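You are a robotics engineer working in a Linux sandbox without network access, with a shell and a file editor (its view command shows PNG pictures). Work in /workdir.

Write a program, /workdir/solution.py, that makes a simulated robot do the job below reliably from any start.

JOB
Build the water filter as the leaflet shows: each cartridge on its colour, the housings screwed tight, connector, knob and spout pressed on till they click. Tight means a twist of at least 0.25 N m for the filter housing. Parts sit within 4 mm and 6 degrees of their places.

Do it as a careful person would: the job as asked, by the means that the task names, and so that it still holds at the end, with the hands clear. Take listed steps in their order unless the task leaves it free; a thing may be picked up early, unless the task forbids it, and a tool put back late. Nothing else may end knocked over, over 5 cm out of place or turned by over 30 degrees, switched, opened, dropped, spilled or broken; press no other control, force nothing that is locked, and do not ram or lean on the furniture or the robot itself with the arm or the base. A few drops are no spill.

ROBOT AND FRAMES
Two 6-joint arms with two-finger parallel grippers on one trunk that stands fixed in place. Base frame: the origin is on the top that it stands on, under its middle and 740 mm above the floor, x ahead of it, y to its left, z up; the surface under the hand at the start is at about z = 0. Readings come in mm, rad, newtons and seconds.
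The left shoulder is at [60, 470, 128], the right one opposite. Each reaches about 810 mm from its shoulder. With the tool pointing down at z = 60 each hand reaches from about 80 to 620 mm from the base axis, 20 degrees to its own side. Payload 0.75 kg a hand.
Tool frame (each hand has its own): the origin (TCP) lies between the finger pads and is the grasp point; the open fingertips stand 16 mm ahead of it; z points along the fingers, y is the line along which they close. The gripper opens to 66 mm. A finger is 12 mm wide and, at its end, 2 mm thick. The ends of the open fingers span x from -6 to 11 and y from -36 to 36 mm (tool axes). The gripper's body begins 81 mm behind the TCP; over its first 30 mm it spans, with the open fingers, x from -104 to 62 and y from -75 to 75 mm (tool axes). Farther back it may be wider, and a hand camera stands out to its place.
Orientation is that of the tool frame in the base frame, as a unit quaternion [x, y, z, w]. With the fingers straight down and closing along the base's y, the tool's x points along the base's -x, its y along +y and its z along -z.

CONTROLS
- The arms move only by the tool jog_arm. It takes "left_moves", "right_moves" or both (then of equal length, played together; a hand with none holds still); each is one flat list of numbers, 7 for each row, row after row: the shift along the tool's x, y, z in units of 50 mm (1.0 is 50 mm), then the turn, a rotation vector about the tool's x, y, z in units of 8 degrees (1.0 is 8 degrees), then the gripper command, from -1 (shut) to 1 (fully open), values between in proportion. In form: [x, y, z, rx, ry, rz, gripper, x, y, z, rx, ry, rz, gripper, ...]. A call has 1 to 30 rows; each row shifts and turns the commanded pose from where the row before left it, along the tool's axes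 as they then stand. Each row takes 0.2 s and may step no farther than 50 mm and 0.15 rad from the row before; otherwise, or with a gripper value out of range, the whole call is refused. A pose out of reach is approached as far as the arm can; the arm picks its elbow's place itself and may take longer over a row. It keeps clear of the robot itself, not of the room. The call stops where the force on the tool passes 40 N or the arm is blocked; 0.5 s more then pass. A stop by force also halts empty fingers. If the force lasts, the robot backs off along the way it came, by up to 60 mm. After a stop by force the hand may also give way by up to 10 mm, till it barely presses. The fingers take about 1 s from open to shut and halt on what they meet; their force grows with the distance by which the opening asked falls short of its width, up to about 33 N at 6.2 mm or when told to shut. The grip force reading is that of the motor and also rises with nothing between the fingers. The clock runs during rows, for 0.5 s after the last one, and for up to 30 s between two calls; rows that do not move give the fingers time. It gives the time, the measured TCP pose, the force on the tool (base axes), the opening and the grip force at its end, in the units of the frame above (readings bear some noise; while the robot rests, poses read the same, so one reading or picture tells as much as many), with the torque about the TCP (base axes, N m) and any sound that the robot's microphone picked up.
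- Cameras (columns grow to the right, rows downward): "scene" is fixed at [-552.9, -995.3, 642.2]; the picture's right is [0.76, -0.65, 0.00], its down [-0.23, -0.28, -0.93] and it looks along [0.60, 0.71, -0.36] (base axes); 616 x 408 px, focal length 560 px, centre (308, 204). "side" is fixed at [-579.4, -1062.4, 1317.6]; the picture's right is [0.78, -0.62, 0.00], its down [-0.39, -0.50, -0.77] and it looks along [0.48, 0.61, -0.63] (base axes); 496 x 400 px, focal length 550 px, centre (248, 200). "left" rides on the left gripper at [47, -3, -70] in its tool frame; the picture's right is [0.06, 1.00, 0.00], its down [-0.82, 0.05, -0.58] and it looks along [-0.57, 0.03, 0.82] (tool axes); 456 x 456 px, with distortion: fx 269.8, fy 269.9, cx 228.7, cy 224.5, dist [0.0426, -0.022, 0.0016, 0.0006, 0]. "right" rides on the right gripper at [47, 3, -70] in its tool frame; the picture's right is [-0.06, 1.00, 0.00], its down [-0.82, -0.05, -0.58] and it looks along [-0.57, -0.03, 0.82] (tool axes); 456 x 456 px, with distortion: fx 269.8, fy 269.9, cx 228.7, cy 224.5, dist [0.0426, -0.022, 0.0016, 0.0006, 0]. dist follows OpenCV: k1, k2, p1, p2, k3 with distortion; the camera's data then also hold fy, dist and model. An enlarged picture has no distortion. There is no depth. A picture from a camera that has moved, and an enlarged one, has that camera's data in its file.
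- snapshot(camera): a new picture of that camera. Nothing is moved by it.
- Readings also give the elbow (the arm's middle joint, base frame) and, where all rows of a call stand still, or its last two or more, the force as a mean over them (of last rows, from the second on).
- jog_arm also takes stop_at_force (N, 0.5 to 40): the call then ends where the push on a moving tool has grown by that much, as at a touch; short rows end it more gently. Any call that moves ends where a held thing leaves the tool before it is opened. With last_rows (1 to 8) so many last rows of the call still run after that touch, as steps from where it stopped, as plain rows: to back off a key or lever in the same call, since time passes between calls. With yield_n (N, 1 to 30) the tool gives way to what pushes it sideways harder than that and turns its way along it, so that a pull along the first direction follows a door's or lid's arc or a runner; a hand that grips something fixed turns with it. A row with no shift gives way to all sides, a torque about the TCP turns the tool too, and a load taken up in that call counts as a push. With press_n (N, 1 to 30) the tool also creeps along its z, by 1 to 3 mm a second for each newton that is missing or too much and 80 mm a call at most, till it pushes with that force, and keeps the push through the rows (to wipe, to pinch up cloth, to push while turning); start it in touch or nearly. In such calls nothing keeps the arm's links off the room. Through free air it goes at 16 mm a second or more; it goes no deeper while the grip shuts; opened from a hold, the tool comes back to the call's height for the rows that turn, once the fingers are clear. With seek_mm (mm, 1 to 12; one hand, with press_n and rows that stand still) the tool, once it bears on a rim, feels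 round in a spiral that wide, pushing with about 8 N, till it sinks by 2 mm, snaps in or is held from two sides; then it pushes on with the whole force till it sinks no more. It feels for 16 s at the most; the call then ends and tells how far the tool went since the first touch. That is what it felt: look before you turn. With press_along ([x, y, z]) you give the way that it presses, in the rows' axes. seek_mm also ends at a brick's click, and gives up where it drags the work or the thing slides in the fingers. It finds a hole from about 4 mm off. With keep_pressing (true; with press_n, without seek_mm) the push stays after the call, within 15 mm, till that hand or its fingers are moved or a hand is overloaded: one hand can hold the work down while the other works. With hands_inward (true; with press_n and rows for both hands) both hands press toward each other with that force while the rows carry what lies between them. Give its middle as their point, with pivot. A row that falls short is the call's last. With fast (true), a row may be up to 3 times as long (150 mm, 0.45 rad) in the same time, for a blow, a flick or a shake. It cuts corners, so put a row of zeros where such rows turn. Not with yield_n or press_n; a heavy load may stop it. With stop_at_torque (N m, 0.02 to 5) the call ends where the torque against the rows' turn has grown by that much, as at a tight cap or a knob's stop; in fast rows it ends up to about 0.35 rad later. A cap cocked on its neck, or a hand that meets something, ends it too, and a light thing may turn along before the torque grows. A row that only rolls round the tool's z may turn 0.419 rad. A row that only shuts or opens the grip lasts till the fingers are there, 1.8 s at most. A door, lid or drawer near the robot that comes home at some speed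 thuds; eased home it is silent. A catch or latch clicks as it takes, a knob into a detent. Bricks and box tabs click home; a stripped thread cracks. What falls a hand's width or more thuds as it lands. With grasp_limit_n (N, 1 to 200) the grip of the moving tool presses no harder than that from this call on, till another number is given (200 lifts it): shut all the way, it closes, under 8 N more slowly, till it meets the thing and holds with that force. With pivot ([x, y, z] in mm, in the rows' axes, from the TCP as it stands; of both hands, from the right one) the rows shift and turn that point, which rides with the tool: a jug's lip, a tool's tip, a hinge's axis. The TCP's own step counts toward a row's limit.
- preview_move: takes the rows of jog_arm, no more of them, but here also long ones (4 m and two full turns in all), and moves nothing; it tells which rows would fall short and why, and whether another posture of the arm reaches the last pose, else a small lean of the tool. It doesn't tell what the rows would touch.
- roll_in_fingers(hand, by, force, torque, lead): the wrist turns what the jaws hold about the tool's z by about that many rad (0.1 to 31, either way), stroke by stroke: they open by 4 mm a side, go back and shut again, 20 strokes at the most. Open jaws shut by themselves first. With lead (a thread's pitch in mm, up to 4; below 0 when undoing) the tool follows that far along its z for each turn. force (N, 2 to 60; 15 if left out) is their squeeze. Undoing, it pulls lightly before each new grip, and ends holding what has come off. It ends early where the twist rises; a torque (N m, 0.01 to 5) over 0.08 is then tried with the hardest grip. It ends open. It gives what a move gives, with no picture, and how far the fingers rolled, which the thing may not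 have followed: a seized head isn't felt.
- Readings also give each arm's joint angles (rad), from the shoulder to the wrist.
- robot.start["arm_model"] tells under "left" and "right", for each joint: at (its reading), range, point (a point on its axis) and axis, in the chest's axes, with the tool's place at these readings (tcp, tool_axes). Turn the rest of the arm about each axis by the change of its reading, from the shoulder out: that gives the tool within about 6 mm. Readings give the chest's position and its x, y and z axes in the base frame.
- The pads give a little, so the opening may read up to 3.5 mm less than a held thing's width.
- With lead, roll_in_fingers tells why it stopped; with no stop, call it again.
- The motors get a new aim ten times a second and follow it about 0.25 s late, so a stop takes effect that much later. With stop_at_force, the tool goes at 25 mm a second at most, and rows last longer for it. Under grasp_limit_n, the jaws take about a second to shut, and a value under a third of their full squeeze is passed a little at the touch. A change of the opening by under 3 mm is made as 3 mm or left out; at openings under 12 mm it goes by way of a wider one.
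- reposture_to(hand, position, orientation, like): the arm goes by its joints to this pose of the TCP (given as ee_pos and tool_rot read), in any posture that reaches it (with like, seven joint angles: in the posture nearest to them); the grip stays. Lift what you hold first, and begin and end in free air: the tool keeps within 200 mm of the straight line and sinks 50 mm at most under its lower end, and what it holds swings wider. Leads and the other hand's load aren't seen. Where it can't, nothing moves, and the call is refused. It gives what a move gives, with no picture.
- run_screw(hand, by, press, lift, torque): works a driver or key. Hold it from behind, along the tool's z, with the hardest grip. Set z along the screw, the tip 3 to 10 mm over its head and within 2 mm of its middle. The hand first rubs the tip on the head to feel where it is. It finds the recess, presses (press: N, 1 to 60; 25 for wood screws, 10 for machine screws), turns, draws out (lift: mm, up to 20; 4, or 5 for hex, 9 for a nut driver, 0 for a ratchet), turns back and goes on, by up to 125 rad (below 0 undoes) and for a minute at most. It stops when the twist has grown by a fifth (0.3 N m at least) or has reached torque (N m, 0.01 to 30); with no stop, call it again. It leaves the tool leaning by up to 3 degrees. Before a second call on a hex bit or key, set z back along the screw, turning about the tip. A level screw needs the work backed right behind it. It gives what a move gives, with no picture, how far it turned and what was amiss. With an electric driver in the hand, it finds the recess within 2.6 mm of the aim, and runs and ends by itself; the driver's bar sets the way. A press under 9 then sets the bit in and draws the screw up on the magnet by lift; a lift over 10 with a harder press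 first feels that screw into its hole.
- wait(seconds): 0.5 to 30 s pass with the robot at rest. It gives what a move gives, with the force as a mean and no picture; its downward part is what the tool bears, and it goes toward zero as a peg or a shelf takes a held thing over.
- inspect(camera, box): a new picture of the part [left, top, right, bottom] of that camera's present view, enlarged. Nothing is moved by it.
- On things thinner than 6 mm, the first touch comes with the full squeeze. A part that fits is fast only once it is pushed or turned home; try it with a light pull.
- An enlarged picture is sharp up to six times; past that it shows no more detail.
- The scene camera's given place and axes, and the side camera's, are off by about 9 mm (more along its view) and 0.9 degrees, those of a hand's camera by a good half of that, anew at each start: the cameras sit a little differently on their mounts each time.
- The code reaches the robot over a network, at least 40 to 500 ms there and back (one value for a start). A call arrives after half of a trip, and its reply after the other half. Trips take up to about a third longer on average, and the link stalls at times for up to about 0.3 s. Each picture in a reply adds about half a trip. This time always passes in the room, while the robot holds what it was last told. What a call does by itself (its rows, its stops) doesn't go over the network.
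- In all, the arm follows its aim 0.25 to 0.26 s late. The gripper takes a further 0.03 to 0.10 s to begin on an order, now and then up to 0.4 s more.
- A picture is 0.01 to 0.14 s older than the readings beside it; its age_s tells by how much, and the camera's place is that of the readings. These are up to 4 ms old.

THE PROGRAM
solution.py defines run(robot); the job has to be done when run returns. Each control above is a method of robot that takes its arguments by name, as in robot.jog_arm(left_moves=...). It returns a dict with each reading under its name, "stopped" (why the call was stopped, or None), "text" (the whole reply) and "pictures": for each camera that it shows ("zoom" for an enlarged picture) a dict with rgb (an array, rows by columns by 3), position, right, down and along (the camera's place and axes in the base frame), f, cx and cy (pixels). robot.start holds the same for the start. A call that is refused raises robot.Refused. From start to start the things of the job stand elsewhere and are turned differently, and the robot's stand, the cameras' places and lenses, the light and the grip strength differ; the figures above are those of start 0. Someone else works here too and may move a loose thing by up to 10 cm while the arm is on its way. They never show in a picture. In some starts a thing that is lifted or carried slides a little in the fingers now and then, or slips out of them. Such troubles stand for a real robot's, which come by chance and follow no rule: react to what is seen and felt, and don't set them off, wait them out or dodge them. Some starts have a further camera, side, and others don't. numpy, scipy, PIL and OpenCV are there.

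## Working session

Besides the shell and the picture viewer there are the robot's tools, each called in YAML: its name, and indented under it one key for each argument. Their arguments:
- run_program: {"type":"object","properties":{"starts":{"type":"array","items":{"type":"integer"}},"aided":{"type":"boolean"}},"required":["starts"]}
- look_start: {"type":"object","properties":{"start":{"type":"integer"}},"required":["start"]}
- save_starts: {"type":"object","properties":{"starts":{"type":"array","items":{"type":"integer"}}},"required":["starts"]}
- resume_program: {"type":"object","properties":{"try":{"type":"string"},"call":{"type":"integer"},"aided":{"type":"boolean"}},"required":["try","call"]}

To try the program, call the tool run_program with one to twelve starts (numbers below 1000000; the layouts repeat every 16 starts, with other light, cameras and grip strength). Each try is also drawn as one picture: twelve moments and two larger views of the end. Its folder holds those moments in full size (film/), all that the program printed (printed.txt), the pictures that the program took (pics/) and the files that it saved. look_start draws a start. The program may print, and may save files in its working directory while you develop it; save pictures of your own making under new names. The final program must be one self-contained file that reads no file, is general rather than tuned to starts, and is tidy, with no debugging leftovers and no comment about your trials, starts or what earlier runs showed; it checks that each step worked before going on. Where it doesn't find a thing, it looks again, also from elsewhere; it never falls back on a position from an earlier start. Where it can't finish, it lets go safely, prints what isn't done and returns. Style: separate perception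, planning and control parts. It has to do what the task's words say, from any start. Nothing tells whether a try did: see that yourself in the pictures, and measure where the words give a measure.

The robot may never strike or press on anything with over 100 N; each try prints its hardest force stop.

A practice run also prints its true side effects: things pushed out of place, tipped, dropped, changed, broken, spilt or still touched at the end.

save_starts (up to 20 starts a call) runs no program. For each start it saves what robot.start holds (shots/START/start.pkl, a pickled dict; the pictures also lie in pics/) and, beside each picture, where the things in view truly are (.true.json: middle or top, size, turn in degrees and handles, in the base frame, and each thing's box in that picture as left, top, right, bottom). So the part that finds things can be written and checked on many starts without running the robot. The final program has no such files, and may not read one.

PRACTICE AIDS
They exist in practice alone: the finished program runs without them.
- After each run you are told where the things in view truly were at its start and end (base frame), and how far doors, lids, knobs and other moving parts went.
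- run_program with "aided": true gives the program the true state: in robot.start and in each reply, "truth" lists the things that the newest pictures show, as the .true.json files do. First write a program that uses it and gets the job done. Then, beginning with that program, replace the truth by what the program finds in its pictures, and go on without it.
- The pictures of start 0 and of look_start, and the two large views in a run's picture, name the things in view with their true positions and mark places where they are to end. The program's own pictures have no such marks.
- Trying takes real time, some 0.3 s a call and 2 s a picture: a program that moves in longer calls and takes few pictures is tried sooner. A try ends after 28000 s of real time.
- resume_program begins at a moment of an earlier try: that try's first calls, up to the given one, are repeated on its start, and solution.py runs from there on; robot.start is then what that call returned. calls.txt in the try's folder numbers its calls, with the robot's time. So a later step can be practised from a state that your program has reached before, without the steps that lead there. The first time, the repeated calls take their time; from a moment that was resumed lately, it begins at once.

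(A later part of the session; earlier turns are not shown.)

run_program:
  starts: [119,121,125,126,130,131,133,127,138,140,115,117]
  aided: true

```text
start 119: the program ran to its end; ended at 2077 s after 1263 calls; force stops 0; side effects: none; picture: runs/064_start119/film.png
truly, at the start (base frame, mm): filter base middle [277.0, 73.0, 29.0], turned -91.0 degrees; sealing ring middle [219.0, 319.0, 17.0], turned -88.0 degrees; sediment cartridge middle [426.0, 185.0, 48.0], turned -62.0 degrees; sealing ring middle [309.0, 323.0, 17.0], turned -88.0 degrees; carbon cartridge middle [325.0, 453.0, 48.0], turned -66.0 degrees; sealing ring middle [399.0, 326.0, 17.0], turned -88.0 degrees; mineral cartridge middle [239.0, 400.0, 48.0], turned -166.0 degrees; filter housing middle [392.0, -128.0, 28.0], turned 56.0 degrees; filter housing middle [385.0, 61.0, 28.0], turned -81.0 degrees; filter housing middle [529.0, -133.0, 28.0], turned 171.0 degrees; hose connector middle [372.0, -202.0, 10.0], turned 150.0 degrees; flow knob middle [191.0, -323.0, 11.0], turned 2.0 degrees; filter spout middle [379.0, -327.0, 85.0], turned -34.0 degrees; ribbed board middle [309.0, 323.0, 7.0], turned -88.0 degrees; filter leaflet middle [579.0, 163.0, 133.0], turned -92.0 degrees; spout holder middle [354.0, -294.0, 13.0], turned -93.0 degrees
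truly, at the end (base frame, mm): filter base middle [276.0, 72.0, 29.0], turned -91.0 degrees; sealing ring middle [277.0, 92.0, 37.0], turned -58.0 degrees; sediment cartridge middle [278.0, 177.0, 82.0], turned -123.0 degrees; sealing ring middle [276.0, 7.0, 37.0], turned -102.0 degrees; carbon cartridge middle [276.0, 93.0, 82.0], turned -170.0 degrees; sealing ring middle [278.0, 178.0, 37.0], turned -44.0 degrees; mineral cartridge middle [276.0, 7.0, 82.0], turned -92.0 degrees; filter housing middle [278.0, 177.0, 90.0], turned 38.0 degrees; filter housing middle [277.0, 92.0, 90.0], turned 171.0 degrees; filter housing middle [275.0, 7.0, 90.0], turned -51.0 degrees; hose connector middle [278.0, 239.0, 61.0], turned -136.0 degrees; flow knob middle [251.0, -62.0, 51.0], turned 158.0 degrees; filter spout middle [263.0, -89.0, 116.0], turned -91.0 degrees; blue cross handle middle [265.0, -605.0, 14.0], turned -30.0 degrees; red cross handle middle [265.0, -505.0, 14.0], turned -70.0 degrees; valve shroud middle [370.0, -595.0, 14.0], turned -90.0 degrees
filter housing: it isn't where it was
flow knob: it can't be made out from close by
DONE calls 1261 real 3552

start 121: the program ran to its end; ended at 1475 s after 1232 calls; force stops 0; side effects: none; picture: runs/064_start121/film.png
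truly, at the start (base frame, mm): filter base middle [211.0, 67.0, 29.0], turned -121.0 degrees; sealing ring middle [226.0, 325.0, 17.0], turned -85.0 degrees; sediment cartridge middle [528.0, 416.0, 48.0], turned -67.0 degrees; sealing ring middle [316.0, 333.0, 17.0], turned -85.0 degrees; carbon cartridge middle [418.0, 424.0, 48.0], turned 58.0 degrees; sealing ring middle [406.0, 340.0, 17.0], turned -85.0 degrees; mineral cartridge middle [293.0, 453.0, 48.0], turned -151.0 degrees; filter housing middle [387.0, -414.0, 28.0], turned 156.0 degrees; filter housing middle [201.0, -201.0, 28.0], turned 132.0 degrees; filter housing middle [165.0, -336.0, 28.0], turned 130.0 degrees; hose connector middle [491.0, -270.0, 10.0], turned 76.0 degrees; flow knob middle [444.0, -29.0, 11.0], turned -30.0 degrees; filter spout middle [385.0, -317.0, 85.0], turned -22.0 degrees; ribbed board middle [316.0, 333.0, 7.0], turned -85.0 degrees; spout holder middle [354.0, -289.0, 13.0], turned -82.0 degrees; filter leaflet middle [594.0, 25.0, 133.0], turned -88.0 degrees
truly, at the end (base frame, mm): filter base middle [211.0, 66.0, 29.0], turned -121.0 degrees; sealing ring middle [265.0, 156.0, 37.0], turned 152.0 degrees; sediment cartridge middle [265.0, 158.0, 82.0], turned -157.0 degrees; sealing ring middle [178.0, 10.0, 37.0], turned 138.0 degrees; carbon cartridge middle [221.0, 83.0, 82.0], turned -18.0 degrees; sealing ring middle [221.0, 83.0, 37.0], turned -71.0 degrees; mineral cartridge middle [178.0, 11.0, 82.0], turned 118.0 degrees; filter housing middle [265.0, 157.0, 90.0], turned 61.0 degrees; filter housing middle [222.0, 84.0, 90.0], turned -37.0 degrees; filter housing middle [178.0, 11.0, 90.0], turned -65.0 degrees; hose connector middle [297.0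, 210.0, 61.0], turned -29.0 degrees; flow knob middle [122.0, -37.0, 51.0], turned -59.0 degrees; filter spout middle [119.0, -67.0, 116.0], turned -121.0 degrees; blue cross handle middle [265.0, -605.0, 14.0], turned -30.0 degrees; red cross handle middle [265.0, -505.0, 14.0], turned -70.0 degrees; valve shroud middle [370.0, -595.0, 14.0], turned -90.0 degrees
DONE calls 1230 real 3054

start 125: the program ran to its end; ended at 1367 s after 1045 calls; force stops 0; side effects: none; picture: runs/064_start125/film.png
truly, at the start (base frame, mm): filter base middle [278.0, -20.0, 29.0], turned -87.0 degrees; sealing ring middle [159.0, 254.0, 17.0], turned -96.0 degrees; sediment cartridge middle [397.0, 448.0, 48.0], turned -103.0 degrees; sealing ring middle [248.0, 244.0, 17.0], turned -96.0 degrees; carbon cartridge middle [246.0, 420.0, 48.0], turned -170.0 degrees; sealing ring middle [338.0, 234.0, 17.0], turned -96.0 degrees; mineral cartridge middle [167.0, 376.0, 48.0], turned 95.0 degrees; filter housing middle [468.0, -291.0, 28.0], turned -134.0 degrees; filter housing middle [105.0, -306.0, 28.0], turned 20.0 degrees; filter housing middle [116.0, -138.0, 28.0], turned 179.0 degrees; hose connector middle [380.0, -94.0, 10.0], turned -149.0 degrees; flow knob middle [232.0, -443.0, 11.0], turned 103.0 degrees; filter spout middle [327.0, -325.0, 85.0], turned -19.0 degrees; ribbed board middle [248.0, 244.0, 7.0], turned -96.0 degrees; filter leaflet middle [559.0, 42.0, 133.0], turned -91.0 degrees; spout holder middle [295.0, -299.0, 13.0], turned -79.0 degrees
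truly, at the end (base frame, mm): filter base middle [276.0, -21.0, 29.0], turned -87.0 degrees; sealing ring middle [275.0, -1.0, 37.0], turned -98.0 degrees; sediment cartridge middle [271.0, 84.0, 82.0], turned 162.0 degrees; sealing ring middle [280.0, -86.0, 37.0], turned -90.0 degrees; carbon cartridge middle [276.0, -1.0, 82.0], turned -62.0 degrees; sealing ring middle [272.0, 84.0, 37.0], turned 89.0 degrees; mineral cartridge middle [279.0, -85.0, 82.0], turned -128.0 degrees; filter housing middle [275.0, -1.0, 90.0], turned 176.0 degrees; filter housing middle [271.0, 84.0, 90.0], turned 172.0 degrees; filter housing middle [280.0, -86.0, 90.0], turned -49.0 degrees; hose connector middle [267.0, 146.0, 61.0], turned -23.0 degrees; flow knob middle [260.0, -157.0, 51.0], turned 1.0 degrees; filter spout middle [274.0, -184.0, 116.0], turned -86.0 degrees; blue cross handle middle [215.0, -655.0, 14.0], turned -30.0 degrees; valve shroud middle [320.0, -645.0, 14.0], turned -90.0 degrees; red cross handle middle [215.0, -555.0, 14.0], turned -70.0 degrees
DONE calls 1043 real 2794

start 126: the program ran to its end; ended at 1425 s after 1183 calls; force stops 0; side effects: none; picture: runs/064_start126/film.png
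truly, at the start (base frame, mm): filter base middle [153.0, -58.0, 29.0], turned 96.0 degrees; sealing ring middle [166.0, 224.0, 17.0], turned -72.0 degrees; sediment cartridge middle [363.0, 104.0, 48.0], turned -2.0 degrees; sealing ring middle [252.0, 252.0, 17.0], turned -72.0 degrees; carbon cartridge middle [474.0, 366.0, 48.0], turned -19.0 degrees; sealing ring middle [337.0, 280.0, 17.0], turned -72.0 degrees; mineral cartridge middle [312.0, 415.0, 48.0], turned 107.0 degrees; filter housing middle [311.0, -256.0, 28.0], turned -76.0 degrees; filter housing middle [430.0, -130.0, 28.0], turned -7.0 degrees; filter housing middle [335.0, -38.0, 28.0], turned 144.0 degrees; hose connector middle [401.0, -398.0, 10.0], turned -110.0 degrees; flow knob middle [387.0, -212.0, 11.0], turned 87.0 degrees; filter spout middle [478.0, -469.0, 85.0], turned -11.0 degrees; ribbed board middle [252.0, 252.0, 7.0], turned -72.0 degrees; filter leaflet middle [609.0, -39.0, 133.0], turned -88.0 degrees; spout holder middle [443.0, -448.0, 13.0], turned -71.0 degrees
truly, at the end (base frame, mm): filter base middle [152.0, -60.0, 29.0], turned 96.0 degrees; sealing ring middle [146.0, 6.0, 37.0], turned -61.0 degrees; sediment cartridge middle [162.0, -164.0, 82.0], turned -9.0 degrees; sealing ring middle [162.0, -165.0, 37.0], turned -97.0 degrees; carbon cartridge middle [154.0, -79.0, 82.0], turned -162.0 degrees; sealing ring middle [154.0, -80.0, 37.0], turned -21.0 degrees; mineral cartridge middle [145.0, 5.0, 82.0], turned 10.0 degrees; filter housing middle [162.0, -164.0, 90.0], turned -31.0 degrees; filter housing middle [145.0, 5.0, 90.0], turned -166.0 degrees; filter housing middle [154.0, -80.0, 90.0], turned 14.0 degrees; hose connector middle [168.0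, -226.0, 61.0], turned -35.0 degrees; flow knob middle [162.0, 77.0, 51.0], turned -72.0 degrees; filter spout middle [147.0, 102.0, 116.0], turned 95.0 degrees; red cross handle middle [265.0, -605.0, 14.0], turned -70.0 degrees; blue cross handle middle [265.0, -705.0, 14.0], turned -30.0 degrees; blue spoon jar middle [250.0, 805.0, 35.0], turned -90.0 degrees
DONE calls 1181 real 2797

start 130: the program ran to its end; ended at 2221 s after 1388 calls; force stops 0; side effects: none; picture: runs/064_start130/film.png
truly, at the start (base frame, mm): filter base middle [305.0, 135.0, 29.0], turned -91.0 degrees; sealing ring middle [254.0, 406.0, 17.0], turned -91.0 degrees; sediment cartridge middle [433.0, 301.0, 48.0], turned 149.0 degrees; sealing ring middle [344.0, 404.0, 17.0], turned -91.0 degrees; carbon cartridge middle [136.0, 337.0, 48.0], turned -63.0 degrees; sealing ring middle [434.0, 403.0, 17.0], turned -91.0 degrees; mineral cartridge middle [295.0, 511.0, 48.0], turned 149.0 degrees; filter housing middle [90.0, -292.0, 28.0], turned -5.0 degrees; filter housing middle [252.0, -118.0, 28.0], turned 179.0 degrees; filter housing middle [441.0, 132.0, 28.0], turned 58.0 degrees; hose connector middle [456.0, -20.0, 10.0], turned 131.0 degrees; flow knob middle [114.0, -72.0, 11.0], turned -108.0 degrees; filter spout middle [356.0, -307.0, 85.0], turned -37.0 degrees; ribbed board middle [344.0, 404.0, 7.0], turned -91.0 degrees; spout holder middle [333.0, -273.0, 13.0], turned -97.0 degrees; filter leaflet middle [613.0, 165.0, 133.0], turned -89.0 degrees
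truly, at the end (base frame, mm): filter base middle [303.0, 134.0, 29.0], turned -91.0 degrees; sealing ring middle [306.0, 238.0, 37.0], turned 27.0 degrees; sediment cartridge middle [306.0, 239.0, 82.0], turned 13.0 degrees; sealing ring middle [301.0, 69.0, 37.0], turned -109.0 degrees; carbon cartridge middle [304.0, 153.0, 82.0], turned -4.0 degrees; sealing ring middle [303.0, 154.0, 37.0], turned -48.0 degrees; mineral cartridge middle [301.0, 70.0, 82.0], turned 11.0 degrees; filter housing middle [302.0, 69.0, 90.0], turned 151.0 degrees; filter housing middle [306.0, 239.0, 90.0], turned 31.0 degrees; filter housing middle [304.0, 154.0, 90.0], turned 173.0 degrees; hose connector middle [307.0, 301.0, 61.0], turned 149.0 degrees; flow knob middle [276.0, 0.0, 51.0], turned -81.0 degrees; filter spout middle [288.0, -28.0, 116.0], turned -91.0 degrees; blue cross handle middle [265.0, -505.0, 14.0], turned -30.0 degrees; valve shroud middle [370.0, -495.0, 14.0], turned -90.0 degrees; red cross handle middle [265.0, -405.0, 14.0], turned -70.0 degrees
hose connector: it can't be made out from close by
filter spout: it doesn't go into its place
filter spout: it has gone from its place
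DONE calls 1386 real 3855

start 131: the program ran to its end; ended at 1297 s after 1080 calls; force stops 0; side effects: none; picture: runs/064_start131/film.png
truly, at the start (base frame, mm): filter base middle [295.0, 50.0, 29.0], turned -90.0 degrees; sealing ring middle [184.0, 354.0, 17.0], turned -93.0 degrees; sediment cartridge middle [458.0, 473.0, 48.0], turned 139.0 degrees; sealing ring middle [274.0, 350.0, 17.0], turned -93.0 degrees; carbon cartridge middle [131.0, 250.0, 48.0], turned 101.0 degrees; sealing ring middle [364.0, 345.0, 17.0], turned -93.0 degrees; mineral cartridge middle [446.0, 275.0, 48.0], turned 49.0 degrees; filter housing middle [233.0, -371.0, 28.0], turned -117.0 degrees; filter housing middle [446.0, -166.0, 28.0], turned 78.0 degrees; filter housing middle [430.0, 106.0, 28.0], turned 121.0 degrees; hose connector middle [209.0, -84.0, 10.0], turned 137.0 degrees; flow knob middle [457.0, -64.0, 11.0], turned -126.0 degrees; filter spout middle [504.0, -369.0, 85.0], turned -41.0 degrees; filter leaflet middle [609.0, 50.0, 133.0], turned -90.0 degrees; ribbed board middle [274.0, 350.0, 7.0], turned -93.0 degrees; spout holder middle [483.0, -333.0, 13.0], turned -101.0 degrees
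truly, at the end (base frame, mm): filter base middle [293.0, 49.0, 29.0], turned -90.0 degrees; sealing ring middle [292.0, -16.0, 37.0], turned 68.0 degrees; sediment cartridge middle [294.0, 155.0, 82.0], turned -18.0 degrees; sealing ring middle [292.0, 69.0, 37.0], turned -67.0 degrees; carbon cartridge middle [293.0, 70.0, 82.0], turned -170.0 degrees; sealing ring middle [294.0, 155.0, 37.0], turned 12.0 degrees; mineral cartridge middle [293.0, -16.0, 82.0], turned -22.0 degrees; filter housing middle [292.0, -16.0, 90.0], turned -111.0 degrees; filter housing middle [294.0, 154.0, 90.0], turned -56.0 degrees; filter housing middle [293.0, 69.0, 90.0], turned 173.0 degrees; hose connector middle [294.0, 217.0, 61.0], turned 34.0 degrees; flow knob middle [268.0, -85.0, 51.0], turned 85.0 degrees; filter spout middle [280.0, -112.0, 116.0], turned -91.0 degrees; blue cross handle middle [265.0, -605.0, 14.0], turned -30.0 degrees; red cross handle middle [265.0, -505.0, 14.0], turned -70.0 degrees; valve shroud middle [370.0, -595.0, 14.0], turned -90.0 degrees
filter housing: it isn't where it was
DONE calls 1078 real 2613

start 133: the program ran to its end; ended at 1830 s after 1300 calls; force stops 0; side effects: none; picture: runs/064_start133/film.png
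truly, at the start (base frame, mm): filter base middle [238.0, 85.0, 29.0], turned 48.0 degrees; sealing ring middle [261.0, 341.0, 17.0], turned -98.0 degrees; sediment cartridge middle [210.0, 469.0, 48.0], turned 15.0 degrees; sealing ring middle [351.0, 328.0, 17.0], turned -98.0 degrees; carbon cartridge middle [460.0, 81.0, 48.0], turned 82.0 degrees; sealing ring middle [440.0, 316.0, 17.0], turned -98.0 degrees; mineral cartridge middle [148.0, 316.0, 48.0], turned 38.0 degrees; filter housing middle [247.0, -386.0, 28.0], turned -150.0 degrees; filter housing middle [384.0, -185.0, 28.0], turned 20.0 degrees; filter housing middle [190.0, -168.0, 28.0], turned -96.0 degrees; hose connector middle [460.0, -311.0, 10.0], turned -59.0 degrees; flow knob middle [468.0, -380.0, 11.0], turned -42.0 degrees; filter spout middle [322.0, -324.0, 85.0], turned -30.0 degrees; filter leaflet middle [611.0, 48.0, 133.0], turned -91.0 degrees; ribbed board middle [351.0, 328.0, 7.0], turned -98.0 degrees; spout holder middle [295.0, -292.0, 13.0], turned -89.0 degrees
truly, at the end (base frame, mm): filter base middle [236.0, 86.0, 29.0], turned 48.0 degrees; sealing ring middle [223.0, 71.0, 37.0], turned 118.0 degrees; sediment cartridge middle [165.0, 8.0, 82.0], turned -117.0 degrees; sealing ring middle [280.0, 135.0, 37.0], turned -168.0 degrees; carbon cartridge middle [223.0, 70.0, 82.0], turned 113.0 degrees; sealing ring middle [166.0, 9.0, 37.0], turned -21.0 degrees; mineral cartridge middle [280.0, 134.0, 82.0], turned -34.0 degrees; filter housing middle [165.0, 8.0, 90.0], turned -31.0 degrees; filter housing middle [280.0, 134.0, 90.0], turned -64.0 degrees; filter housing middle [223.0, 71.0, 90.0], turned -49.0 degrees; hose connector middle [124.0, -38.0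, 61.0], turned -74.0 degrees; flow knob middle [345.0, 169.0, 51.0], turned -144.0 degrees; filter spout middle [354.0, 198.0, 116.0], turned 47.0 degrees; blue cross handle middle [265.0, -605.0, 14.0], turned -30.0 degrees; valve shroud middle [370.0, -595.0, 14.0], turned -90.0 degrees; red cross handle middle [265.0, -505.0, 14.0], turned -70.0 degrees
DONE calls 1298 real 3291

start 127: the program ran to its end; ended at 1708 s after 1098 calls; force stops 0; side effects: none; picture: runs/064_start127/film.png
truly, at the start (base frame, mm): filter base middle [183.0, 61.0, 29.0], turned 92.0 degrees; sealing ring middle [195.0, 366.0, 17.0], turned -100.0 degrees; sediment cartridge middle [343.0, 201.0, 48.0], turned -149.0 degrees; sealing ring middle [283.0, 350.0, 17.0], turned -100.0 degrees; carbon cartridge middle [545.0, 422.0, 48.0], turned 83.0 degrees; sealing ring middle [372.0, 334.0, 17.0], turned -100.0 degrees; mineral cartridge middle [379.0, 127.0, 48.0], turned 124.0 degrees; filter housing middle [53.0, -208.0, 28.0], turned -158.0 degrees; filter housing middle [273.0, -271.0, 28.0], turned -36.0 degrees; filter housing middle [96.0, -317.0, 28.0], turned -19.0 degrees; hose connector middle [495.0, -215.0, 10.0], turned 145.0 degrees; flow knob middle [331.0, -115.0, 11.0], turned 158.0 degrees; filter spout middle [422.0, -285.0, 85.0], turned -39.0 degrees; spout holder middle [400.0, -249.0, 13.0], turned -99.0 degrees; ribbed board middle [283.0, 350.0, 7.0], turned -100.0 degrees; filter leaflet middle [602.0, 128.0, 133.0], turned -92.0 degrees
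truly, at the end (base frame, mm): filter base middle [184.0, 62.0, 29.0], turned 91.0 degrees; sealing ring middle [182.0, 127.0, 37.0], turned -23.0 degrees; sediment cartridge middle [186.0, -44.0, 82.0], turned 161.0 degrees; sealing ring middle [187.0, -43.0, 37.0], turned 140.0 degrees; carbon cartridge middle [184.0, 42.0, 82.0], turned 9.0 degrees; sealing ring middle [185.0, 42.0, 37.0], turned -67.0 degrees; mineral cartridge middle [182.0, 127.0, 82.0], turned 50.0 degrees; filter housing middle [186.0, -43.0, 90.0], turned -80.0 degrees; filter housing middle [184.0, 42.0, 90.0], turned -22.0 degrees; filter housing middle [182.0, 126.0, 90.0], turned -93.0 degrees; hose connector middle [188.0, -106.0, 61.0], turned -20.0 degrees; flow knob middle [204.0, 197.0, 51.0], turned 85.0 degrees; filter spout middle [191.0, 224.0, 116.0], turned 92.0 degrees; blue cross handle middle [265.0, -605.0, 14.0], turned -30.0 degrees; valve shroud middle [370.0, -595.0, 14.0], turned -90.0 degrees; red cross handle middle [265.0, -505.0, 14.0], turned -70.0 degrees
DONE calls 1096 real 3147

start 138: the program ran to its end; ended at 1544 s after 1084 calls; force stops 0; side effects: none; picture: runs/064_start138/film.png
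truly, at the start (base frame, mm): filter base middle [283.0, 106.0, 29.0], turned -85.0 degrees; sealing ring middle [251.0, 359.0, 17.0], turned -92.0 degrees; sediment cartridge middle [306.0, 529.0, 48.0], turned 147.0 degrees; sealing ring middle [341.0, 356.0, 17.0], turned -92.0 degrees; carbon cartridge middle [586.0, 433.0, 48.0], turned -3.0 degrees; sealing ring middle [431.0, 353.0, 17.0], turned -92.0 degrees; mineral cartridge middle [66.0, 217.0, 48.0], turned -164.0 degrees; filter housing middle [274.0, -211.0, 28.0], turned 100.0 degrees; filter housing middle [450.0, -45.0, 28.0], turned -145.0 degrees; filter housing middle [447.0, 68.0, 28.0], turned 100.0 degrees; hose connector middle [178.0, -82.0, 10.0], turned 112.0 degrees; flow knob middle [87.0, -191.0, 11.0], turned 26.0 degrees; filter spout middle [491.0, -248.0, 85.0], turned -24.0 degrees; ribbed board middle [341.0, 356.0, 7.0], turned -92.0 degrees; spout holder middle [461.0, -219.0, 13.0], turned -84.0 degrees; filter leaflet middle [609.0, 100.0, 133.0], turned -90.0 degrees
truly, at the end (base frame, mm): filter base middle [282.0, 107.0, 29.0], turned -85.0 degrees; sealing ring middle [273.0, 211.0, 37.0], turned -117.0 degrees; sediment cartridge middle [272.0, 211.0, 82.0], turned 167.0 degrees; sealing ring middle [288.0, 42.0, 37.0], turned -58.0 degrees; carbon cartridge middle [280.0, 127.0, 82.0], turned -57.0 degrees; sealing ring middle [280.0, 126.0, 37.0], turned -58.0 degrees; mineral cartridge middle [288.0, 42.0, 82.0], turned -69.0 degrees; filter housing middle [272.0, 212.0, 90.0], turned 27.0 degrees; filter housing middle [288.0, 42.0, 90.0], turned -60.0 degrees; filter housing middle [280.0, 127.0, 90.0], turned 178.0 degrees; hose connector middle [267.0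, 273.0, 61.0], turned -144.0 degrees; flow knob middle [271.0, -30.0, 51.0], turned 6.0 degrees; filter spout middle [286.0, -56.0, 116.0], turned -84.0 degrees; blue cross handle middle [265.0, -555.0, 14.0], turned -30.0 degrees; valve shroud middle [370.0, -545.0, 14.0], turned -90.0 degrees; red cross handle middle [265.0, -455.0, 14.0], turned -70.0 degrees
hose connector: it has gone from its place
DONE calls 1082 real 2858

start 140: the program ran to its end; ended at 1884 s after 1382 calls; force stops 0; side effects: none; picture: runs/064_start140/film.png
truly, at the start (base frame, mm): filter base middle [127.0, 200.0, 29.0], turned 23.0 degrees; sealing ring middle [279.0, 456.0, 17.0], turned -92.0 degrees; sediment cartridge middle [444.0, 588.0, 48.0], turned 143.0 degrees; sealing ring middle [369.0, 453.0, 17.0], turned -92.0 degrees; carbon cartridge middle [195.0, 539.0, 48.0], turned -59.0 degrees; sealing ring middle [459.0, 449.0, 17.0], turned -92.0 degrees; mineral cartridge middle [182.0, 399.0, 48.0], turned 154.0 degrees; filter housing middle [201.0, -14.0, 51.0], turned -76.0 degrees; filter housing middle [517.0, -124.0, 28.0], turned 83.0 degrees; filter housing middle [393.0, 116.0, 28.0], turned -176.0 degrees; hose connector middle [160.0, -58.0, 10.0], turned 21.0 degrees; flow knob middle [92.0, 29.0, 11.0], turned 36.0 degrees; filter spout middle [355.0, -88.0, 85.0], turned -41.0 degrees; valve shroud middle [320.0, -445.0, 14.0], turned -90.0 degrees; valve shroud middle [320.0, -350.0, 14.0], turned -90.0 degrees; blue cross handle middle [215.0, -455.0, 14.0], turned -30.0 degrees
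truly, at the end (base frame, mm): filter base middle [124.0, 207.0, 29.0], turned 25.0 degrees; sealing ring middle [183.0, 235.0, 37.0], turned 17.0 degrees; sediment cartridge middle [28.0, 163.0, 82.0], turned -125.0 degrees; sealing ring middle [106.0, 198.0, 37.0], turned -70.0 degrees; carbon cartridge middle [106.0, 199.0, 82.0], turned 161.0 degrees; sealing ring middle [29.0, 162.0, 37.0], turned -63.0 degrees; mineral cartridge middle [182.0, 235.0, 82.0], turned 29.0 degrees; filter housing middle [106.0, 199.0, 90.0], turned -56.0 degrees; filter housing middle [183.0, 235.0, 90.0], turned 22.0 degrees; filter housing middle [28.0, 163.0, 90.0], turned 153.0 degrees; hose connector middle [-28.0, 137.0, 61.0], turned -114.0 degrees; flow knob middle [256.0, 242.0, 51.0], turned 16.0 degrees; filter spout middle [275.0, 265.0, 116.0], turned 24.0 degrees; blue cross handle middle [215.0, -455.0, 14.0], turned -30.0 degrees; valve shroud middle [320.0, -445.0, 14.0], turned -90.0 degrees; ribbed board middle [363.0, 453.0, 7.0], turned -92.0 degrees
filter housing: it has gone from its place
hose connector: it can't be made out from close by
hose connector: it doesn't go into its place
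DONE calls 1380 real 3475

start 115: the program ran to its end; ended at 1618 s after 1259 calls; force stops 0; side effects: none; picture: runs/064_start115/film.png
truly, at the start (base frame, mm): filter base middle [295.0, 50.0, 29.0], turned -90.0 degrees; sealing ring middle [184.0, 354.0, 17.0], turned -93.0 degrees; sediment cartridge middle [458.0, 473.0, 48.0], turned 139.0 degrees; sealing ring middle [274.0, 350.0, 17.0], turned -93.0 degrees; carbon cartridge middle [131.0, 250.0, 48.0], turned 101.0 degrees; sealing ring middle [364.0, 346.0, 17.0], turned -93.0 degrees; mineral cartridge middle [446.0, 275.0, 48.0], turned 49.0 degrees; filter housing middle [234.0, -370.0, 28.0], turned -117.0 degrees; filter housing middle [446.0, -166.0, 28.0], turned 78.0 degrees; filter housing middle [430.0, 106.0, 28.0], turned 121.0 degrees; hose connector middle [209.0, -84.0, 10.0], turned 138.0 degrees; flow knob middle [457.0, -64.0, 11.0], turned -126.0 degrees; filter spout middle [504.0, -368.0, 85.0], turned -41.0 degrees; ribbed board middle [274.0, 350.0, 7.0], turned -93.0 degrees; filter leaflet middle [609.0, 50.0, 133.0], turned -90.0 degrees; spout holder middle [483.0, -333.0, 13.0], turned -100.0 degrees
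truly, at the end (base frame, mm): filter base middle [292.0, 51.0, 29.0], turned -90.0 degrees; sealing ring middle [293.0, -14.0, 37.0], turned 102.0 degrees; sediment cartridge middle [291.0, 157.0, 82.0], turned 169.0 degrees; sealing ring middle [292.0, 157.0, 37.0], turned 27.0 degrees; carbon cartridge middle [292.0, 71.0, 82.0], turned 134.0 degrees; sealing ring middle [292.0, 70.0, 37.0], turned -59.0 degrees; mineral cartridge middle [292.0, -13.0, 82.0], turned -31.0 degrees; filter housing middle [292.0, -14.0, 90.0], turned -84.0 degrees; filter housing middle [292.0, 156.0, 90.0], turned -46.0 degrees; filter housing middle [292.0, 71.0, 90.0], turned 174.0 degrees; hose connector middle [292.0, 218.0, 61.0], turned 44.0 degrees; flow knob middle [268.0, -84.0, 51.0], turned 86.0 degrees; filter spout middle [281.0, -111.0, 116.0], turned -89.0 degrees; blue cross handle middle [265.0, -605.0, 14.0], turned -30.0 degrees; red cross handle middle [265.0, -505.0, 14.0], turned -70.0 degrees; valve shroud middle [370.0, -595.0, 14.0], turned -90.0 degrees
mineral cartridge: the left arm stopped: stopped in row 6 (left hand):
mineral cartridge: the left arm stopped: stopped in row 5 (left hand):
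DONE calls 1257 real 2915

start 117: the program ran to its end; ended at 1738 s after 1166 calls; force stops 0; side effects: none; picture: runs/064_start117/film.png
truly, at the start (base frame, mm): filter base middle [238.0, 85.0, 29.0], turned 48.0 degrees; sealing ring middle [262.0, 341.0, 17.0], turned -98.0 degrees; sediment cartridge middle [210.0, 469.0, 48.0], turned 15.0 degrees; sealing ring middle [351.0, 328.0, 17.0], turned -98.0 degrees; carbon cartridge middle [460.0, 81.0, 48.0], turned 82.0 degrees; sealing ring middle [440.0, 315.0, 17.0], turned -98.0 degrees; mineral cartridge middle [148.0, 316.0, 48.0], turned 38.0 degrees; filter housing middle [247.0, -386.0, 28.0], turned -150.0 degrees; filter housing middle [384.0, -185.0, 28.0], turned 20.0 degrees; filter housing middle [189.0, -168.0, 28.0], turned -96.0 degrees; hose connector middle [460.0, -311.0, 10.0], turned -59.0 degrees; flow knob middle [468.0, -381.0, 11.0], turned -42.0 degrees; filter spout middle [322.0, -324.0, 85.0], turned -30.0 degrees; spout holder middle [295.0, -292.0, 13.0], turned -89.0 degrees; filter leaflet middle [611.0, 47.0, 133.0], turned -91.0 degrees; ribbed board middle [351.0, 328.0, 7.0], turned -98.0 degrees
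truly, at the end (base frame, mm): filter base middle [238.0, 85.0, 29.0], turned 48.0 degrees; sealing ring middle [226.0, 71.0, 37.0], turned 116.0 degrees; sediment cartridge middle [168.0, 8.0, 82.0], turned -72.0 degrees; sealing ring middle [283.0, 134.0, 37.0], turned 115.0 degrees; carbon cartridge middle [226.0, 71.0, 82.0], turned 25.0 degrees; sealing ring middle [169.0, 8.0, 37.0], turned -19.0 degrees; mineral cartridge middle [282.0, 133.0, 82.0], turned 85.0 degrees; filter housing middle [168.0, 7.0, 90.0], turned -30.0 degrees; filter housing middle [282.0, 133.0, 90.0], turned -78.0 degrees; filter housing middle [225.0, 70.0, 90.0], turned -47.0 degrees; hose connector middle [126.0, -39.0, 61.0], turned -53.0 degrees; flow knob middle [347.0, 169.0, 51.0], turned -68.0 degrees; filter spout middle [354.0, 196.0, 116.0], turned 45.0 degrees; blue cross handle middle [265.0, -605.0, 14.0], turned -30.0 degrees; red cross handle middle [265.0, -505.0, 14.0], turned -70.0 degrees; valve shroud middle [370.0, -595.0, 14.0], turned -90.0 degrees
flow knob: it can't be made out from close by
DONE calls 1164 real 3149
```

```bash
cd /workdir; grep -a -E "^!" runs/064_start115/trace.txt | awk '/STEP 5 /,/STEP 6 /' | cut -c1-230; echo; grep -a -E "^!" runs/064_start130/trace.txt | awk '/STEP 9 /,/END/' | cut -c1-230; echo;  grep -a -E "^!" runs/064_start140/trace.txt | awk '/STEP 9 /,/STEP 10 /' | cut -c1-230
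```

```text
! STEP 5 call 433 t 556 real 1302
!  plan mineral cartridge at [445. 275.] L slope 75 cost 0.4   
!   picked w34.5 grip 33.0
!   STOPPED jog_arm stopped in row 6 (left hand): the held thing left the tool; the commanded pose is now the measured one call 460
! TROUBLE mineral cartridge: the left arm stopped: stopped in row 6 (left hand): the held thing left the tool; the commanded pose is now the measured one call 460
!  plan mineral cartridge at [436. 215.] L slope 75 cost 0.4   
!   picked w34.1 grip 32.7
!   STOPPED jog_arm stopped in row 5 (left hand): the held thing left the tool; the commanded pose is now the measured one call 495
! TROUBLE mineral cartridge: the left arm stopped: stopped in row 5 (left hand): the held thing left the tool; the commanded pose is now the measured one call 495
!  plan mineral cartridge at [498. 294.] L slope 30 cost 18.3   STAGE [ 110. -125.    0.] up 1
!   picked w35.1 grip 33.1
!  plan mineral cartridge at [ 110. -125.] R slope 90 cost 0.3   
!   picked w35.1 grip 33.3
!   enter True left -0.1 push 10 call 635
!   seated #91 True 0.50 vs 0.22 [-0.6  0.   0.7] [0.1 0.5 0. ] TRUE [295. -13.  82.] y-31 t180 z[34.0, 129.0]
! STEP 6 call 643 t 808 real 1702

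! STEP 9 call 763 t 1239 real 2505
!  plan hose connector at [462. -30.] L slope 30 cost 2.6 f  
!    track #80 False 0.00/-0.01/145 0.00/-0.01/145 0.00/-0.02/165 d[0. 0. 0.] r[0. 0. 0.] at [462.5 -31.1   9.5] TRUE [432.  61.  10.] y-25 t90 z[0.0, 20.0]
! TROUBLE hose connector: it can't be made out from close by call 777
!  plan hose connector at [438.  50.] L slope 30 cost 1.5   
!   picked w17.5 grip 32.4
!   HEARD snap call 833
!   enter True left -0.1 push 5 call 834
! STEP 10 call 841 t 1366 real 2665
!  plan flow knob at [120. -76.] R slope 90 cost 0.9   
!   picked w26.9 grip 33.1
!   HEARD snap call 896
!   enter True left -1.3 push -1 call 897
! STEP 11 call 904 t 1454 real 2795
!  plan filter spout at [ 363. -309.] R slope 75 cost 0.8 f  
!   picked w8.8 grip 33.0
!   witness [95, 96] True base 0.23/93 0.76/93 best 0.69/161 d[-12.1 -18.4  -5.1] r[-6.6  4.7 -1.1] yaw -94.0 base yaw -92.2 tilt 9.1 TRUE [287. -27. 197.] y-92 t2 z[116.0, 278.0]
!   witness [98, 99] True base 0.24/101 0.16/121 best 0.52/187 d[ 11.8 -20.   -7.4] r[-7.8 -6.3  8.6] yaw -83.6 base yaw -92.3 tilt 11.4 TRUE [292. -18. 193.] y-90 t6 z[111.0, 275.0]
!   witness [101, 102] True base 0.25/107 0.74/113 best 0.70/222 d[-6.  14.1 14.1] r[ 6.1  5.5 -0.8] yaw -92.6 base yaw -92.3 tilt 8.2 TRUE [294. -10. 166.] y-99 t15 z[85.0, 248.0]
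!   enter False left -8.9 push 1 call 985
!   witness [104, 105] True base 0.24/109 0.76/107 best 0.78/182 d[0.3 2.7 2.1] r[ 1.5 -0.7  2.7] yaw -89.6 base yaw -92.2 tilt 2.0 TRUE [293. -15. 148.] y-97 t10 z[65.0, 230.0]
!   enter False left -8.0 push 12 call 1043
!   witness [107, 108] True base 0.25/109 0.71/112 best 0.84/189 d[ 3.3  1.2 -2.3] r[ 2.1 -2.7 -1.8] yaw -93.9 base yaw -92.2 tilt 3.4 TRUE [293. -14. 143.] y-100 t8 z[61.0, 226.0]
!   enter False left -8.2 push 20 call 1103
!   witness [110, 111] True base 0.26/109 0.10/81 best 0.45/191 d[ 3.4 -0.7  2.5] r[-1.1 -3.1  1.4] yaw -90.5 base yaw -92.2 tilt 3.5 TRUE [296. -15. 151.] y-97 t5 z[70.0, 232.0]
!   enter False left -8.0 push 11 call 1141
!   witness [113, 114] True base 0.26/108 0.15/86 best 0.66/205 d[  7.3 -12.7   0.8] r[-3.3 -1.8  5. ] yaw -87.1 base yaw -92.2 tilt 4.1 TRUE [296. -16. 151.] y-98 t5 z[69.0, 233.0]
!   enter False left -8.1 push 1 call 1172
!   witness [116, 117] False base 0.27/108 0.86/149 best 0.41/195 d[0. 0. 0.] r[0. 0. 0.] yaw -92.0 base yaw -92.2 tilt 0.1 TRUE [294.  -4. 152.] y-104 t10 z[68.0, 236.0]
!    track_load #115 False 0.13/0.00/123 0.28/0.00/144 0.17/0.00/120 0.10/0.00/111 0.12/0.00/109 0.11/0.00/99 0.14/0.00/88 d[0. 0. 0.] r[0. 0. 0.] at [304.6 -34.8 176.3] TRUE [294.  -4. 152.] y-104 t10 z[68.0, 236.0]
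!   enter False left -10.1 push 0 call 1204
!   witness [119, 120] False base 0.30/112 0.84/99 best 0.43/211 d[0. 0. 0.] r[0. 0. 0.] yaw -92.1 base yaw -92.2 tilt 0.3 TRUE [291.  -4. 152.] y-104 t10 z[69.0, 236.0]
!    track_load #118 False 0.09/0.00/139 0.13/0.00/139 0.14/0.00/131 0.09/0.00/129 0.10/0.00/123 0.16/0.00/63 0.13/0.00/59 d[0. 0. 0.] r[0. 0. 0.] at [301.2 -34.5 176.5] TRUE [291.  -4. 152.] y-104 t10 z[69.0, 236.0]
!   enter False left -8.1 push 1 call 1239
! TROUBLE filter spout: it doesn't go into its place call 1244
!  plan filter spout at [ 462. -180.] R slope 40 cost 2.5   
!    track #122 False 0.30/0.44/135 0.30/-0.20/135 d[0. 0. 0.] r[0. 0. 0.] at [ 462.2 -179.6   61.8] TRUE [ 472. -122.    8.] y-89 t92 z[-4.0, 20.0]
! TROUBLE filter spout: it has gone from its place call 1266
!  plan filter spout at [ 469. -167.] R slope 15 cost 2.6   
!   picked w16.4 grip 33.0
!   witness [129, 130] True base 0.30/98 0.70/107 best 0.78/90 d[-1.9 -2.4 -3. ] r[ 0.8  0.6 -0.2] yaw -92.4 base yaw -92.1 tilt 1.3 TRUE [289. -29. 150.] y-90 t2 z[70.0, 231.0]
!   witness [132, 133] True base 0.20/98 0.72/105 best 0.79/101 d[2.5 1.6 1.7] r[ 0.9 -0.9 -0.5] yaw -92.6 base yaw -92.1 tilt 1.0 TRUE [290. -26. 144.] y-90 t1 z[64.0, 224.0]
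!   HEARD snap call 1350
!   enter True left -0.7 push -1 call 1351
!   HEARD pop call 1381
!   HEARD snap call 1382
! END call 1386 t 2214 real 3855

! STEP 9 call 866 t 1249 real 2481
!  plan hose connector at [161. -58.] R slope -0 cost 19.2   STAGE [ 448.3 -227.5    9.4] up 0
!    track #94 False 0.00/0.02/177 0.00/0.02/177 0.00/0.04/168 d[0. 0. 0.] r[0. 0. 0.] at [161.2 -57.8   7.1] TRUE [233.   5.  10.] y167 t90 z[-1.0, 20.0]
! TROUBLE hose connector: it can't be made out from close by call 882
!  plan hose connector at [235.   4.] L slope 40 cost 5.6   STAGE [275. 100.   0.] up 1
!   picked w17.4 grip 32.8
!  plan hose connector at [275. 100.] L slope 90 cost 1.1   
!   picked w17.4 grip 32.9
!   enter False left 12.8 push 16 call 981
!   enter False left 12.6 push 15 call 1006
!   enter False left 11.9 push 16 call 1032
!   enter False left 12.9 push 16 call 1056
!   enter False left 14.0 push 15 call 1078
!   enter False left 13.5 push 16 call 1099
!   enter False left 14.2 push 14 call 1121
! TROUBLE hose connector: it doesn't go into its place call 1126
!  plan hose connector at [335. 115.] L slope 75 cost 1.6   
!   picked w17.4 grip 33.1
!   HEARD snap call 1199
!   enter True left 0.1 push 0 call 1200
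! STEP 10 call 1206 t 1647 real 3201
```

```bash
cd /workdir; grep -a -B3 "made out from close" runs/064_*/trace.txt | grep -a "track #" | cut -c6-230; echo; grep -a -h "FINAL" runs/064_*/trace.txt | cut -c1-260; for d in runs/064_*; do echo $d presses $(grep -a -c "> press_ring" $d/trace.txt) seatedF $(grep -a -E "seated.* False" $d/trace.txt | wc -l) enterF $(grep -a -c "enter False" $d/trace.txt) $(awk '/STEP 3 /{exit} /STEP/{printf "|"} /> press_ring/{printf "p"}' $d/trace.txt); done
```

```text
! FINAL base [292.0, 51.0, 29.0] -90.0 housing [65.  0. 90.] y6 t0; housing [-105.    0.   90.] y44 t0; housing [-20.   0.  90.] y-96 t0; connector [-167.    0.   61.] y134 t0; knob [135. -24.  51.] y176 t0; spout [162. -11. 116.] y1 t0
! FINAL base [238.0, 85.0, 29.0] 48.0 housing [-105.   -0.   90.] y-78 t0; housing [65. -1. 90.] y-126 t0; housing [-20.  -0.  90.] y-95 t0; connector [-167.    0.   61.] y-101 t0; knob [135. -25.  51.] y-116 t0; spout [160. -12. 116.] y-3 t0
! FINAL base [276.0, 72.0, 29.0] -91.0 housing [-105.    0.   90.] y129 t0; housing [-20.   1.  90.] y-98 t0; housing [65.  0. 90.] y40 t0; connector [-167.   -1.   61.] y-45 t0; knob [134. -23.  51.] y-111 t0; spout [161. -10. 116.] y0 t0
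! FINAL base [211.0, 66.0, 29.0] -121.0 housing [-106.   -1.   90.] y-178 t0; housing [-21.   0.  90.] y84 t0; housing [64.  0. 90.] y56 t0; connector [-168.   -0.   61.] y92 t1; knob [134. -23.  51.] y62 t0; spout [161. -10. 116.] y0 t0
! FINAL base [276.0, -21.0, 29.0] -87.0 housing [-20.   0.  90.] y-97 t0; housing [-105.    1.   90.] y-101 t0; housing [65.  1. 90.] y38 t0; connector [-167.   -0.   61.] y64 t0; knob [135. -23.  51.] y88 t0; spout [163. -11. 116.] y1 t0
! FINAL base [152.0, -60.0, 29.0] 96.0 housing [-104.    1.   90.] y-127 t0; housing [65.  0. 90.] y98 t0; housing [-20.   0.  90.] y-82 t0; connector [-167.    1.   61.] y-131 t0; knob [135. -24.  51.] y-168 t0; spout [162. -12. 116.] y-1 t0
! FINAL base [184.0, 62.0, 29.0] 91.0 housing [-105.   -0.   90.] y-171 t0; housing [-20.   0.  90.] y-113 t0; housing [64.  1. 90.] y176 t0; connector [-168.   -1.   61.] y-111 t0; knob [135. -22.  51.] y-6 t0; spout [162. -10. 116.] y1 t0
! FINAL base [303.0, 134.0, 29.0] -91.0 housing [65.  0. 90.] y-118 t0; housing [-105.    1.   90.] y122 t0; housing [-20.   1.  90.] y-96 t0; connector [-167.    1.   61.] y-120 t0; knob [134. -25.  51.] y10 t0; spout [162. -12. 116.] y0 t0
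! FINAL base [293.0, 49.0, 29.0] -90.0 housing [65. -1. 90.] y-21 t0; housing [-105.    1.   90.] y34 t0; housing [-20.   0.  90.] y-97 t0; connector [-168.    1.   61.] y124 t1; knob [134. -25.  51.] y175 t0; spout [161. -13. 116.] y-1 t0
! FINAL base [236.0, 86.0, 29.0] 48.0 housing [-105.    1.   90.] y-79 t0; housing [65. -1. 90.] y-112 t0; housing [-20.  -0.  90.] y-97 t0; connector [-167.    0.   61.] y-122 t0; knob [135. -25.  51.] y168 t0; spout [162. -13. 116.] y-1 t0
! FINAL base [282.0, 107.0, 29.0] -85.0 housing [-105.   -1.   90.] y112 t0; housing [65.  0. 90.] y25 t0; housing [-20.  -0.  90.] y-97 t0; connector [-167.   -0.   61.] y-59 t0; knob [136. -23.  51.] y91 t0; spout [163. -10. 116.] y1 t0
! FINAL base [124.0, 207.0, 29.0] 25.0 housing [-20.   0.  90.] y-81 t0; housing [65.  0. 90.] y-3 t0; housing [-106.    1.   90.] y128 t0; connector [-167.    1.   61.] y-139 t0; knob [134. -24.  51.] y-9 t0; spout [161. -11. 116.] y-1 t0
runs/064_start115 presses 2 seatedF 5 enterF 0 ||p|p
runs/064_start117 presses 0 seatedF 1 enterF 1 |||
runs/064_start119 presses 1 seatedF 2 enterF 2 |||p
runs/064_start121 presses 1 seatedF 2 enterF 4 |||p
runs/064_start125 presses 0 seatedF 0 enterF 0 |||
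runs/064_start126 presses 1 seatedF 2 enterF 0 ||p|
runs/064_start127 presses 0 seatedF 1 enterF 0 |||
runs/064_start130 presses 0 seatedF 0 enterF 7 |||
runs/064_start131 presses 1 seatedF 2 enterF 0 ||p|
runs/064_start133 presses 1 seatedF 2 enterF 4 |||p
runs/064_start138 presses 2 seatedF 4 enterF 0 |p|p|
runs/064_start140 presses 1 seatedF 2 enterF 7 |||p
```

```bash
cd /workdir; grep -a -A60 "enter True left -0.7 push -1 call 1351" runs/064_start130/trace.txt | cut -c1-220; grep -a -l "HEARD pop" runs/0[56]*/trace.txt; grep -a "HEARD" runs/064_start115/trace.txt; grep -a -n "track #" runs/064_start115/trace.txt | sed -n 11,22p | cut -c1-220
```

```text
!   enter True left -0.7 push -1 call 1351
  > let_go 1351
      1353 adv8.0 left78.9 off8.0 tw0.9 push-10(4) lag3.9 lat3 w35.7
      1354 adv12.9 left66.7 off4.0 tw0.7 push1(5) lag4.6 lat1 w35.7
      1355 adv22.7 left44.1 off0.9 tw0.2 push0(5) lag4.6 lat1 w35.7
      1356 adv40.7 left3.0 off3.2 tw0.3 push-1(4) lag4.3 lat0 w35.7
  > straighten 1356
   view #134 vs reading [-0.1, 0.17, 0.41]
   track_base #134 True 0.74/0.64/135 0.75/0.65/130 d[-0.   2.1  0.1] r[ 0.1 -0.1 -0.1] at [311.1 126.7  29.4] TRUE [303. 134.  29.] y-91 t0 z[0.0, 58.0]
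      1360 adv12.0 left40.6 off0.9 tw1.3 push-10(4) lag-17.5 lat14 w55.6
      1361 adv4.2 left36.4 off0.6 tw0.2 push0(4) lag-17.5 lat0 w55.6
      1362 adv1.9 left35.1 off0.8 tw0.2 push-2(2) lag-16.9 lat6 w55.6
      1363 adv1.5 left35.2 off0.2 tw0.3 push-0(4) lag-15.3 lat2 w55.6
      1364 adv1.5 left33.7 off0.4 tw0.4 push-0(3) lag-15.4 lat1 w55.6
      1365 adv6.0 left25.2 off0.1 tw0.2 push0(4) lag-17.9 lat0 w55.6
      1366 adv6.0 left19.4 off0.4 tw0.2 push-0(3) lag-17.6 lat0 w55.6
      1367 adv6.0 left13.3 off0.4 tw0.2 push0(4) lag-17.7 lat1 w55.6
      1368 adv6.0 left6.9 off0.5 tw0.2 push-0(3) lag-18.1 lat1 w55.6
      1369 adv3.8 left3.3 off0.7 tw0.4 push-1(2) lag-18.0 lat1 w55.6
      1370 adv1.8 left2.6 off0.5 tw0.4 push-0(3) lag-16.9 lat2 w55.6
      1371 adv1.5 left1.4 off0.4 tw0.1 push-1(3) lag-16.6 lat1 w55.6
      1372 adv1.5 left0.9 off0.5 tw0.3 push-0(3) lag-15.6 lat2 w55.6
      1373 adv1.5 left1.0 off0.4 tw0.3 push-1(2) lag-14.0 lat2 w55.6
      1374 adv1.5 left-2.6 off0.8 tw0.1 push-0(2) lag-16.1 lat1 w55.6
      1375 adv0.0 left-2.4 off0.8 tw0.3 push-3(-0) lag-15.8 lat6 w55.6
      1376 adv0.0 left-2.4 off0.8 tw0.3 push-3(-0) lag-15.8 lat6 w55.6
      1377 adv0.0 left-2.1 off0.8 tw0.3 push-5(-2) lag-15.5 lat10 w55.6
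      1378 adv0.0 left-0.4 off0.5 tw0.5 push-5(-3) lag-13.8 lat14 w55.6
      1379 adv0.0 left-0.3 off0.5 tw0.5 push-5(-2) lag-13.7 lat12 w55.6
      1380 adv0.0 left-0.1 off0.5 tw0.6 push-4(-2) lag-13.6 lat10 w55.6
!   HEARD pop call 1381
!   HEARD snap call 1382
      1383 adv8.0 left52.0 off0.2 tw0.2 push-11(3) lag12.8 lat5 w39.5
      1384 adv14.4 left34.8 off0.2 tw0.5 push1(4) lag10.0 lat2 w39.5
      1385 adv28.1 left5.0 off0.2 tw0.8 push-0(4) lag8.4 lat1 w39.5
      1386 adv5.0 left-0.8 off0.0 tw0.2 push1(5) lag7.6 lat2 w39.5
! END call 1386 t 2214 real 3855
! FINAL base [303.0, 134.0, 29.0] -91.0 housing [65.  0. 90.] y-118 t0; housing [-105.    1.   90.] y122 t0; housing [-20.   1.  90.] y-96 t0; connector [-167.    1.   61.] y-120 t0; knob [134. -25.  51.] y10 t0; spout [
runs/054_start75/trace.txt
runs/056_start78/trace.txt
runs/057_start78/trace.txt
runs/058_start78/trace.txt
runs/059_start100/trace.txt
runs/059_start102/trace.txt
runs/059_start103/trace.txt
runs/059_start104/trace.txt
runs/059_start110/trace.txt
runs/059_start96/trace.txt
runs/059_start98/trace.txt
runs/059_start99/trace.txt
runs/064_start117/trace.txt
runs/064_start119/trace.txt
runs/064_start126/trace.txt
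runs/064_start127/trace.txt
runs/064_start130/trace.txt
runs/064_start140/trace.txt
!   HEARD snap call 1090
!   HEARD snap call 1149
!   HEARD snap call 1226
478:   track #65 True 0.89/0.80/115 0.89/0.80/115 0.04/0.39/135 0.02/0.39/134 d[ 0.2  1.1 -0.8] r[ 0.3 -0.2  0. ] at [444.9 275.5  46.9] TRUE [446. 275.  48.] y49 t0 z[0.0, 95.0]
485:   track #66 True 0.92/0.79/212 d[-0.1  0.   0.2] r[-0.1  0.1 -0. ] at [444.9 275.6  47.1] TRUE [446. 275.  48.] y49 t0 z[0.0, 95.0]
516:   track #70 True 0.91/0.77/119 0.93/0.78/120 0.18/0.36/76 0.19/0.38/75 d[-1.5 -0.7 -0.9] r[-0.5  0.4  0. ] at [434.6 214.5  46.6] TRUE [436. 215.  48.] y29 t0 z[0.0, 95.0]
527:   track #71 True 0.95/0.80/211 d[-0.1  0.4  0.4] r[-0.1 -0.   0. ] at [434.6 215.1  47. ] TRUE [436. 215.  48.] y29 t0 z[0.0, 95.0]
563:   track #84 True 0.99/0.80/103 0.99/0.80/102 0.99/0.80/102 d[-0.7  1.1 -0.2] r[-0.3 -0.  -0.3] at [497.4 294.7  17.3] TRUE [498. 293.  17.] y1 t90 z[-5.0, 39.0]
571:   track #85 True 0.94/0.81/147 d[-0.5  0.5 -0.6] r[-0.1 -0.   0.1] at [497.  295.2  16.8] TRUE [498. 293.  17.] y1 t90 z[-5.0, 39.0]
619:   track #87 True 0.87/0.81/70 0.86/0.81/71 d[-0.5 -0.9  0.4] r[ 0.2 -0.1  0. ] at [ 109.4 -126.    48. ] TRUE [ 109. -123.   48.] y-61 t180 z[0.0, 95.0]
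627:   track #88 True 0.95/0.83/143 d[ 0.4 -0.  -0.8] r[ 0.  -0.2 -0. ] at [ 109.7 -126.1   47.2] TRUE [ 109. -123.   48.] y-61 t180 z[0.0, 95.0]
697:   track #92 True 0.66/0.54/172 0.33/0.50/201 0.07/0.43/158 0.05/0.34/186 0.13/0.60/170 0.09/0.53/250 d[-0.2  0.5 -0.4] r[0.  0.  0.1] at [430.1 106.2  28. ] TRUE [430. 106.  28.] y121 t90 z[0.0, 56.0]
704:   track #93 True 0.58/0.48/249 0.35/0.46/309 d[ 0.4 -0.  -0.7] r[0.1 0.1 0.1] at [430.4 106.1  27.4] TRUE [430. 106.  28.] y121 t90 z[0.0, 56.0]
813:   track #98 True 0.74/0.76/124 0.39/0.65/120 0.74/0.76/124 0.39/0.65/120 0.07/0.24/89 0.05/0.36/187 d[-1.1 -0.9  1.2] r[-0.3  0.1 -0.2] at [ 447.5 -167.2   28.9] TRUE [ 446. -166.   28.] y78 t90 z[0.0, 56.0]
819:   track #99 True 0.60/0.77/140 0.38/0.70/158 d[-0.5 -0.   0.2] r[-0.2  0.   0.1] at [ 446.9 -167.2   28.9] TRUE [ 446. -166.   28.] y78 t90 z[0.0, 56.0]
```

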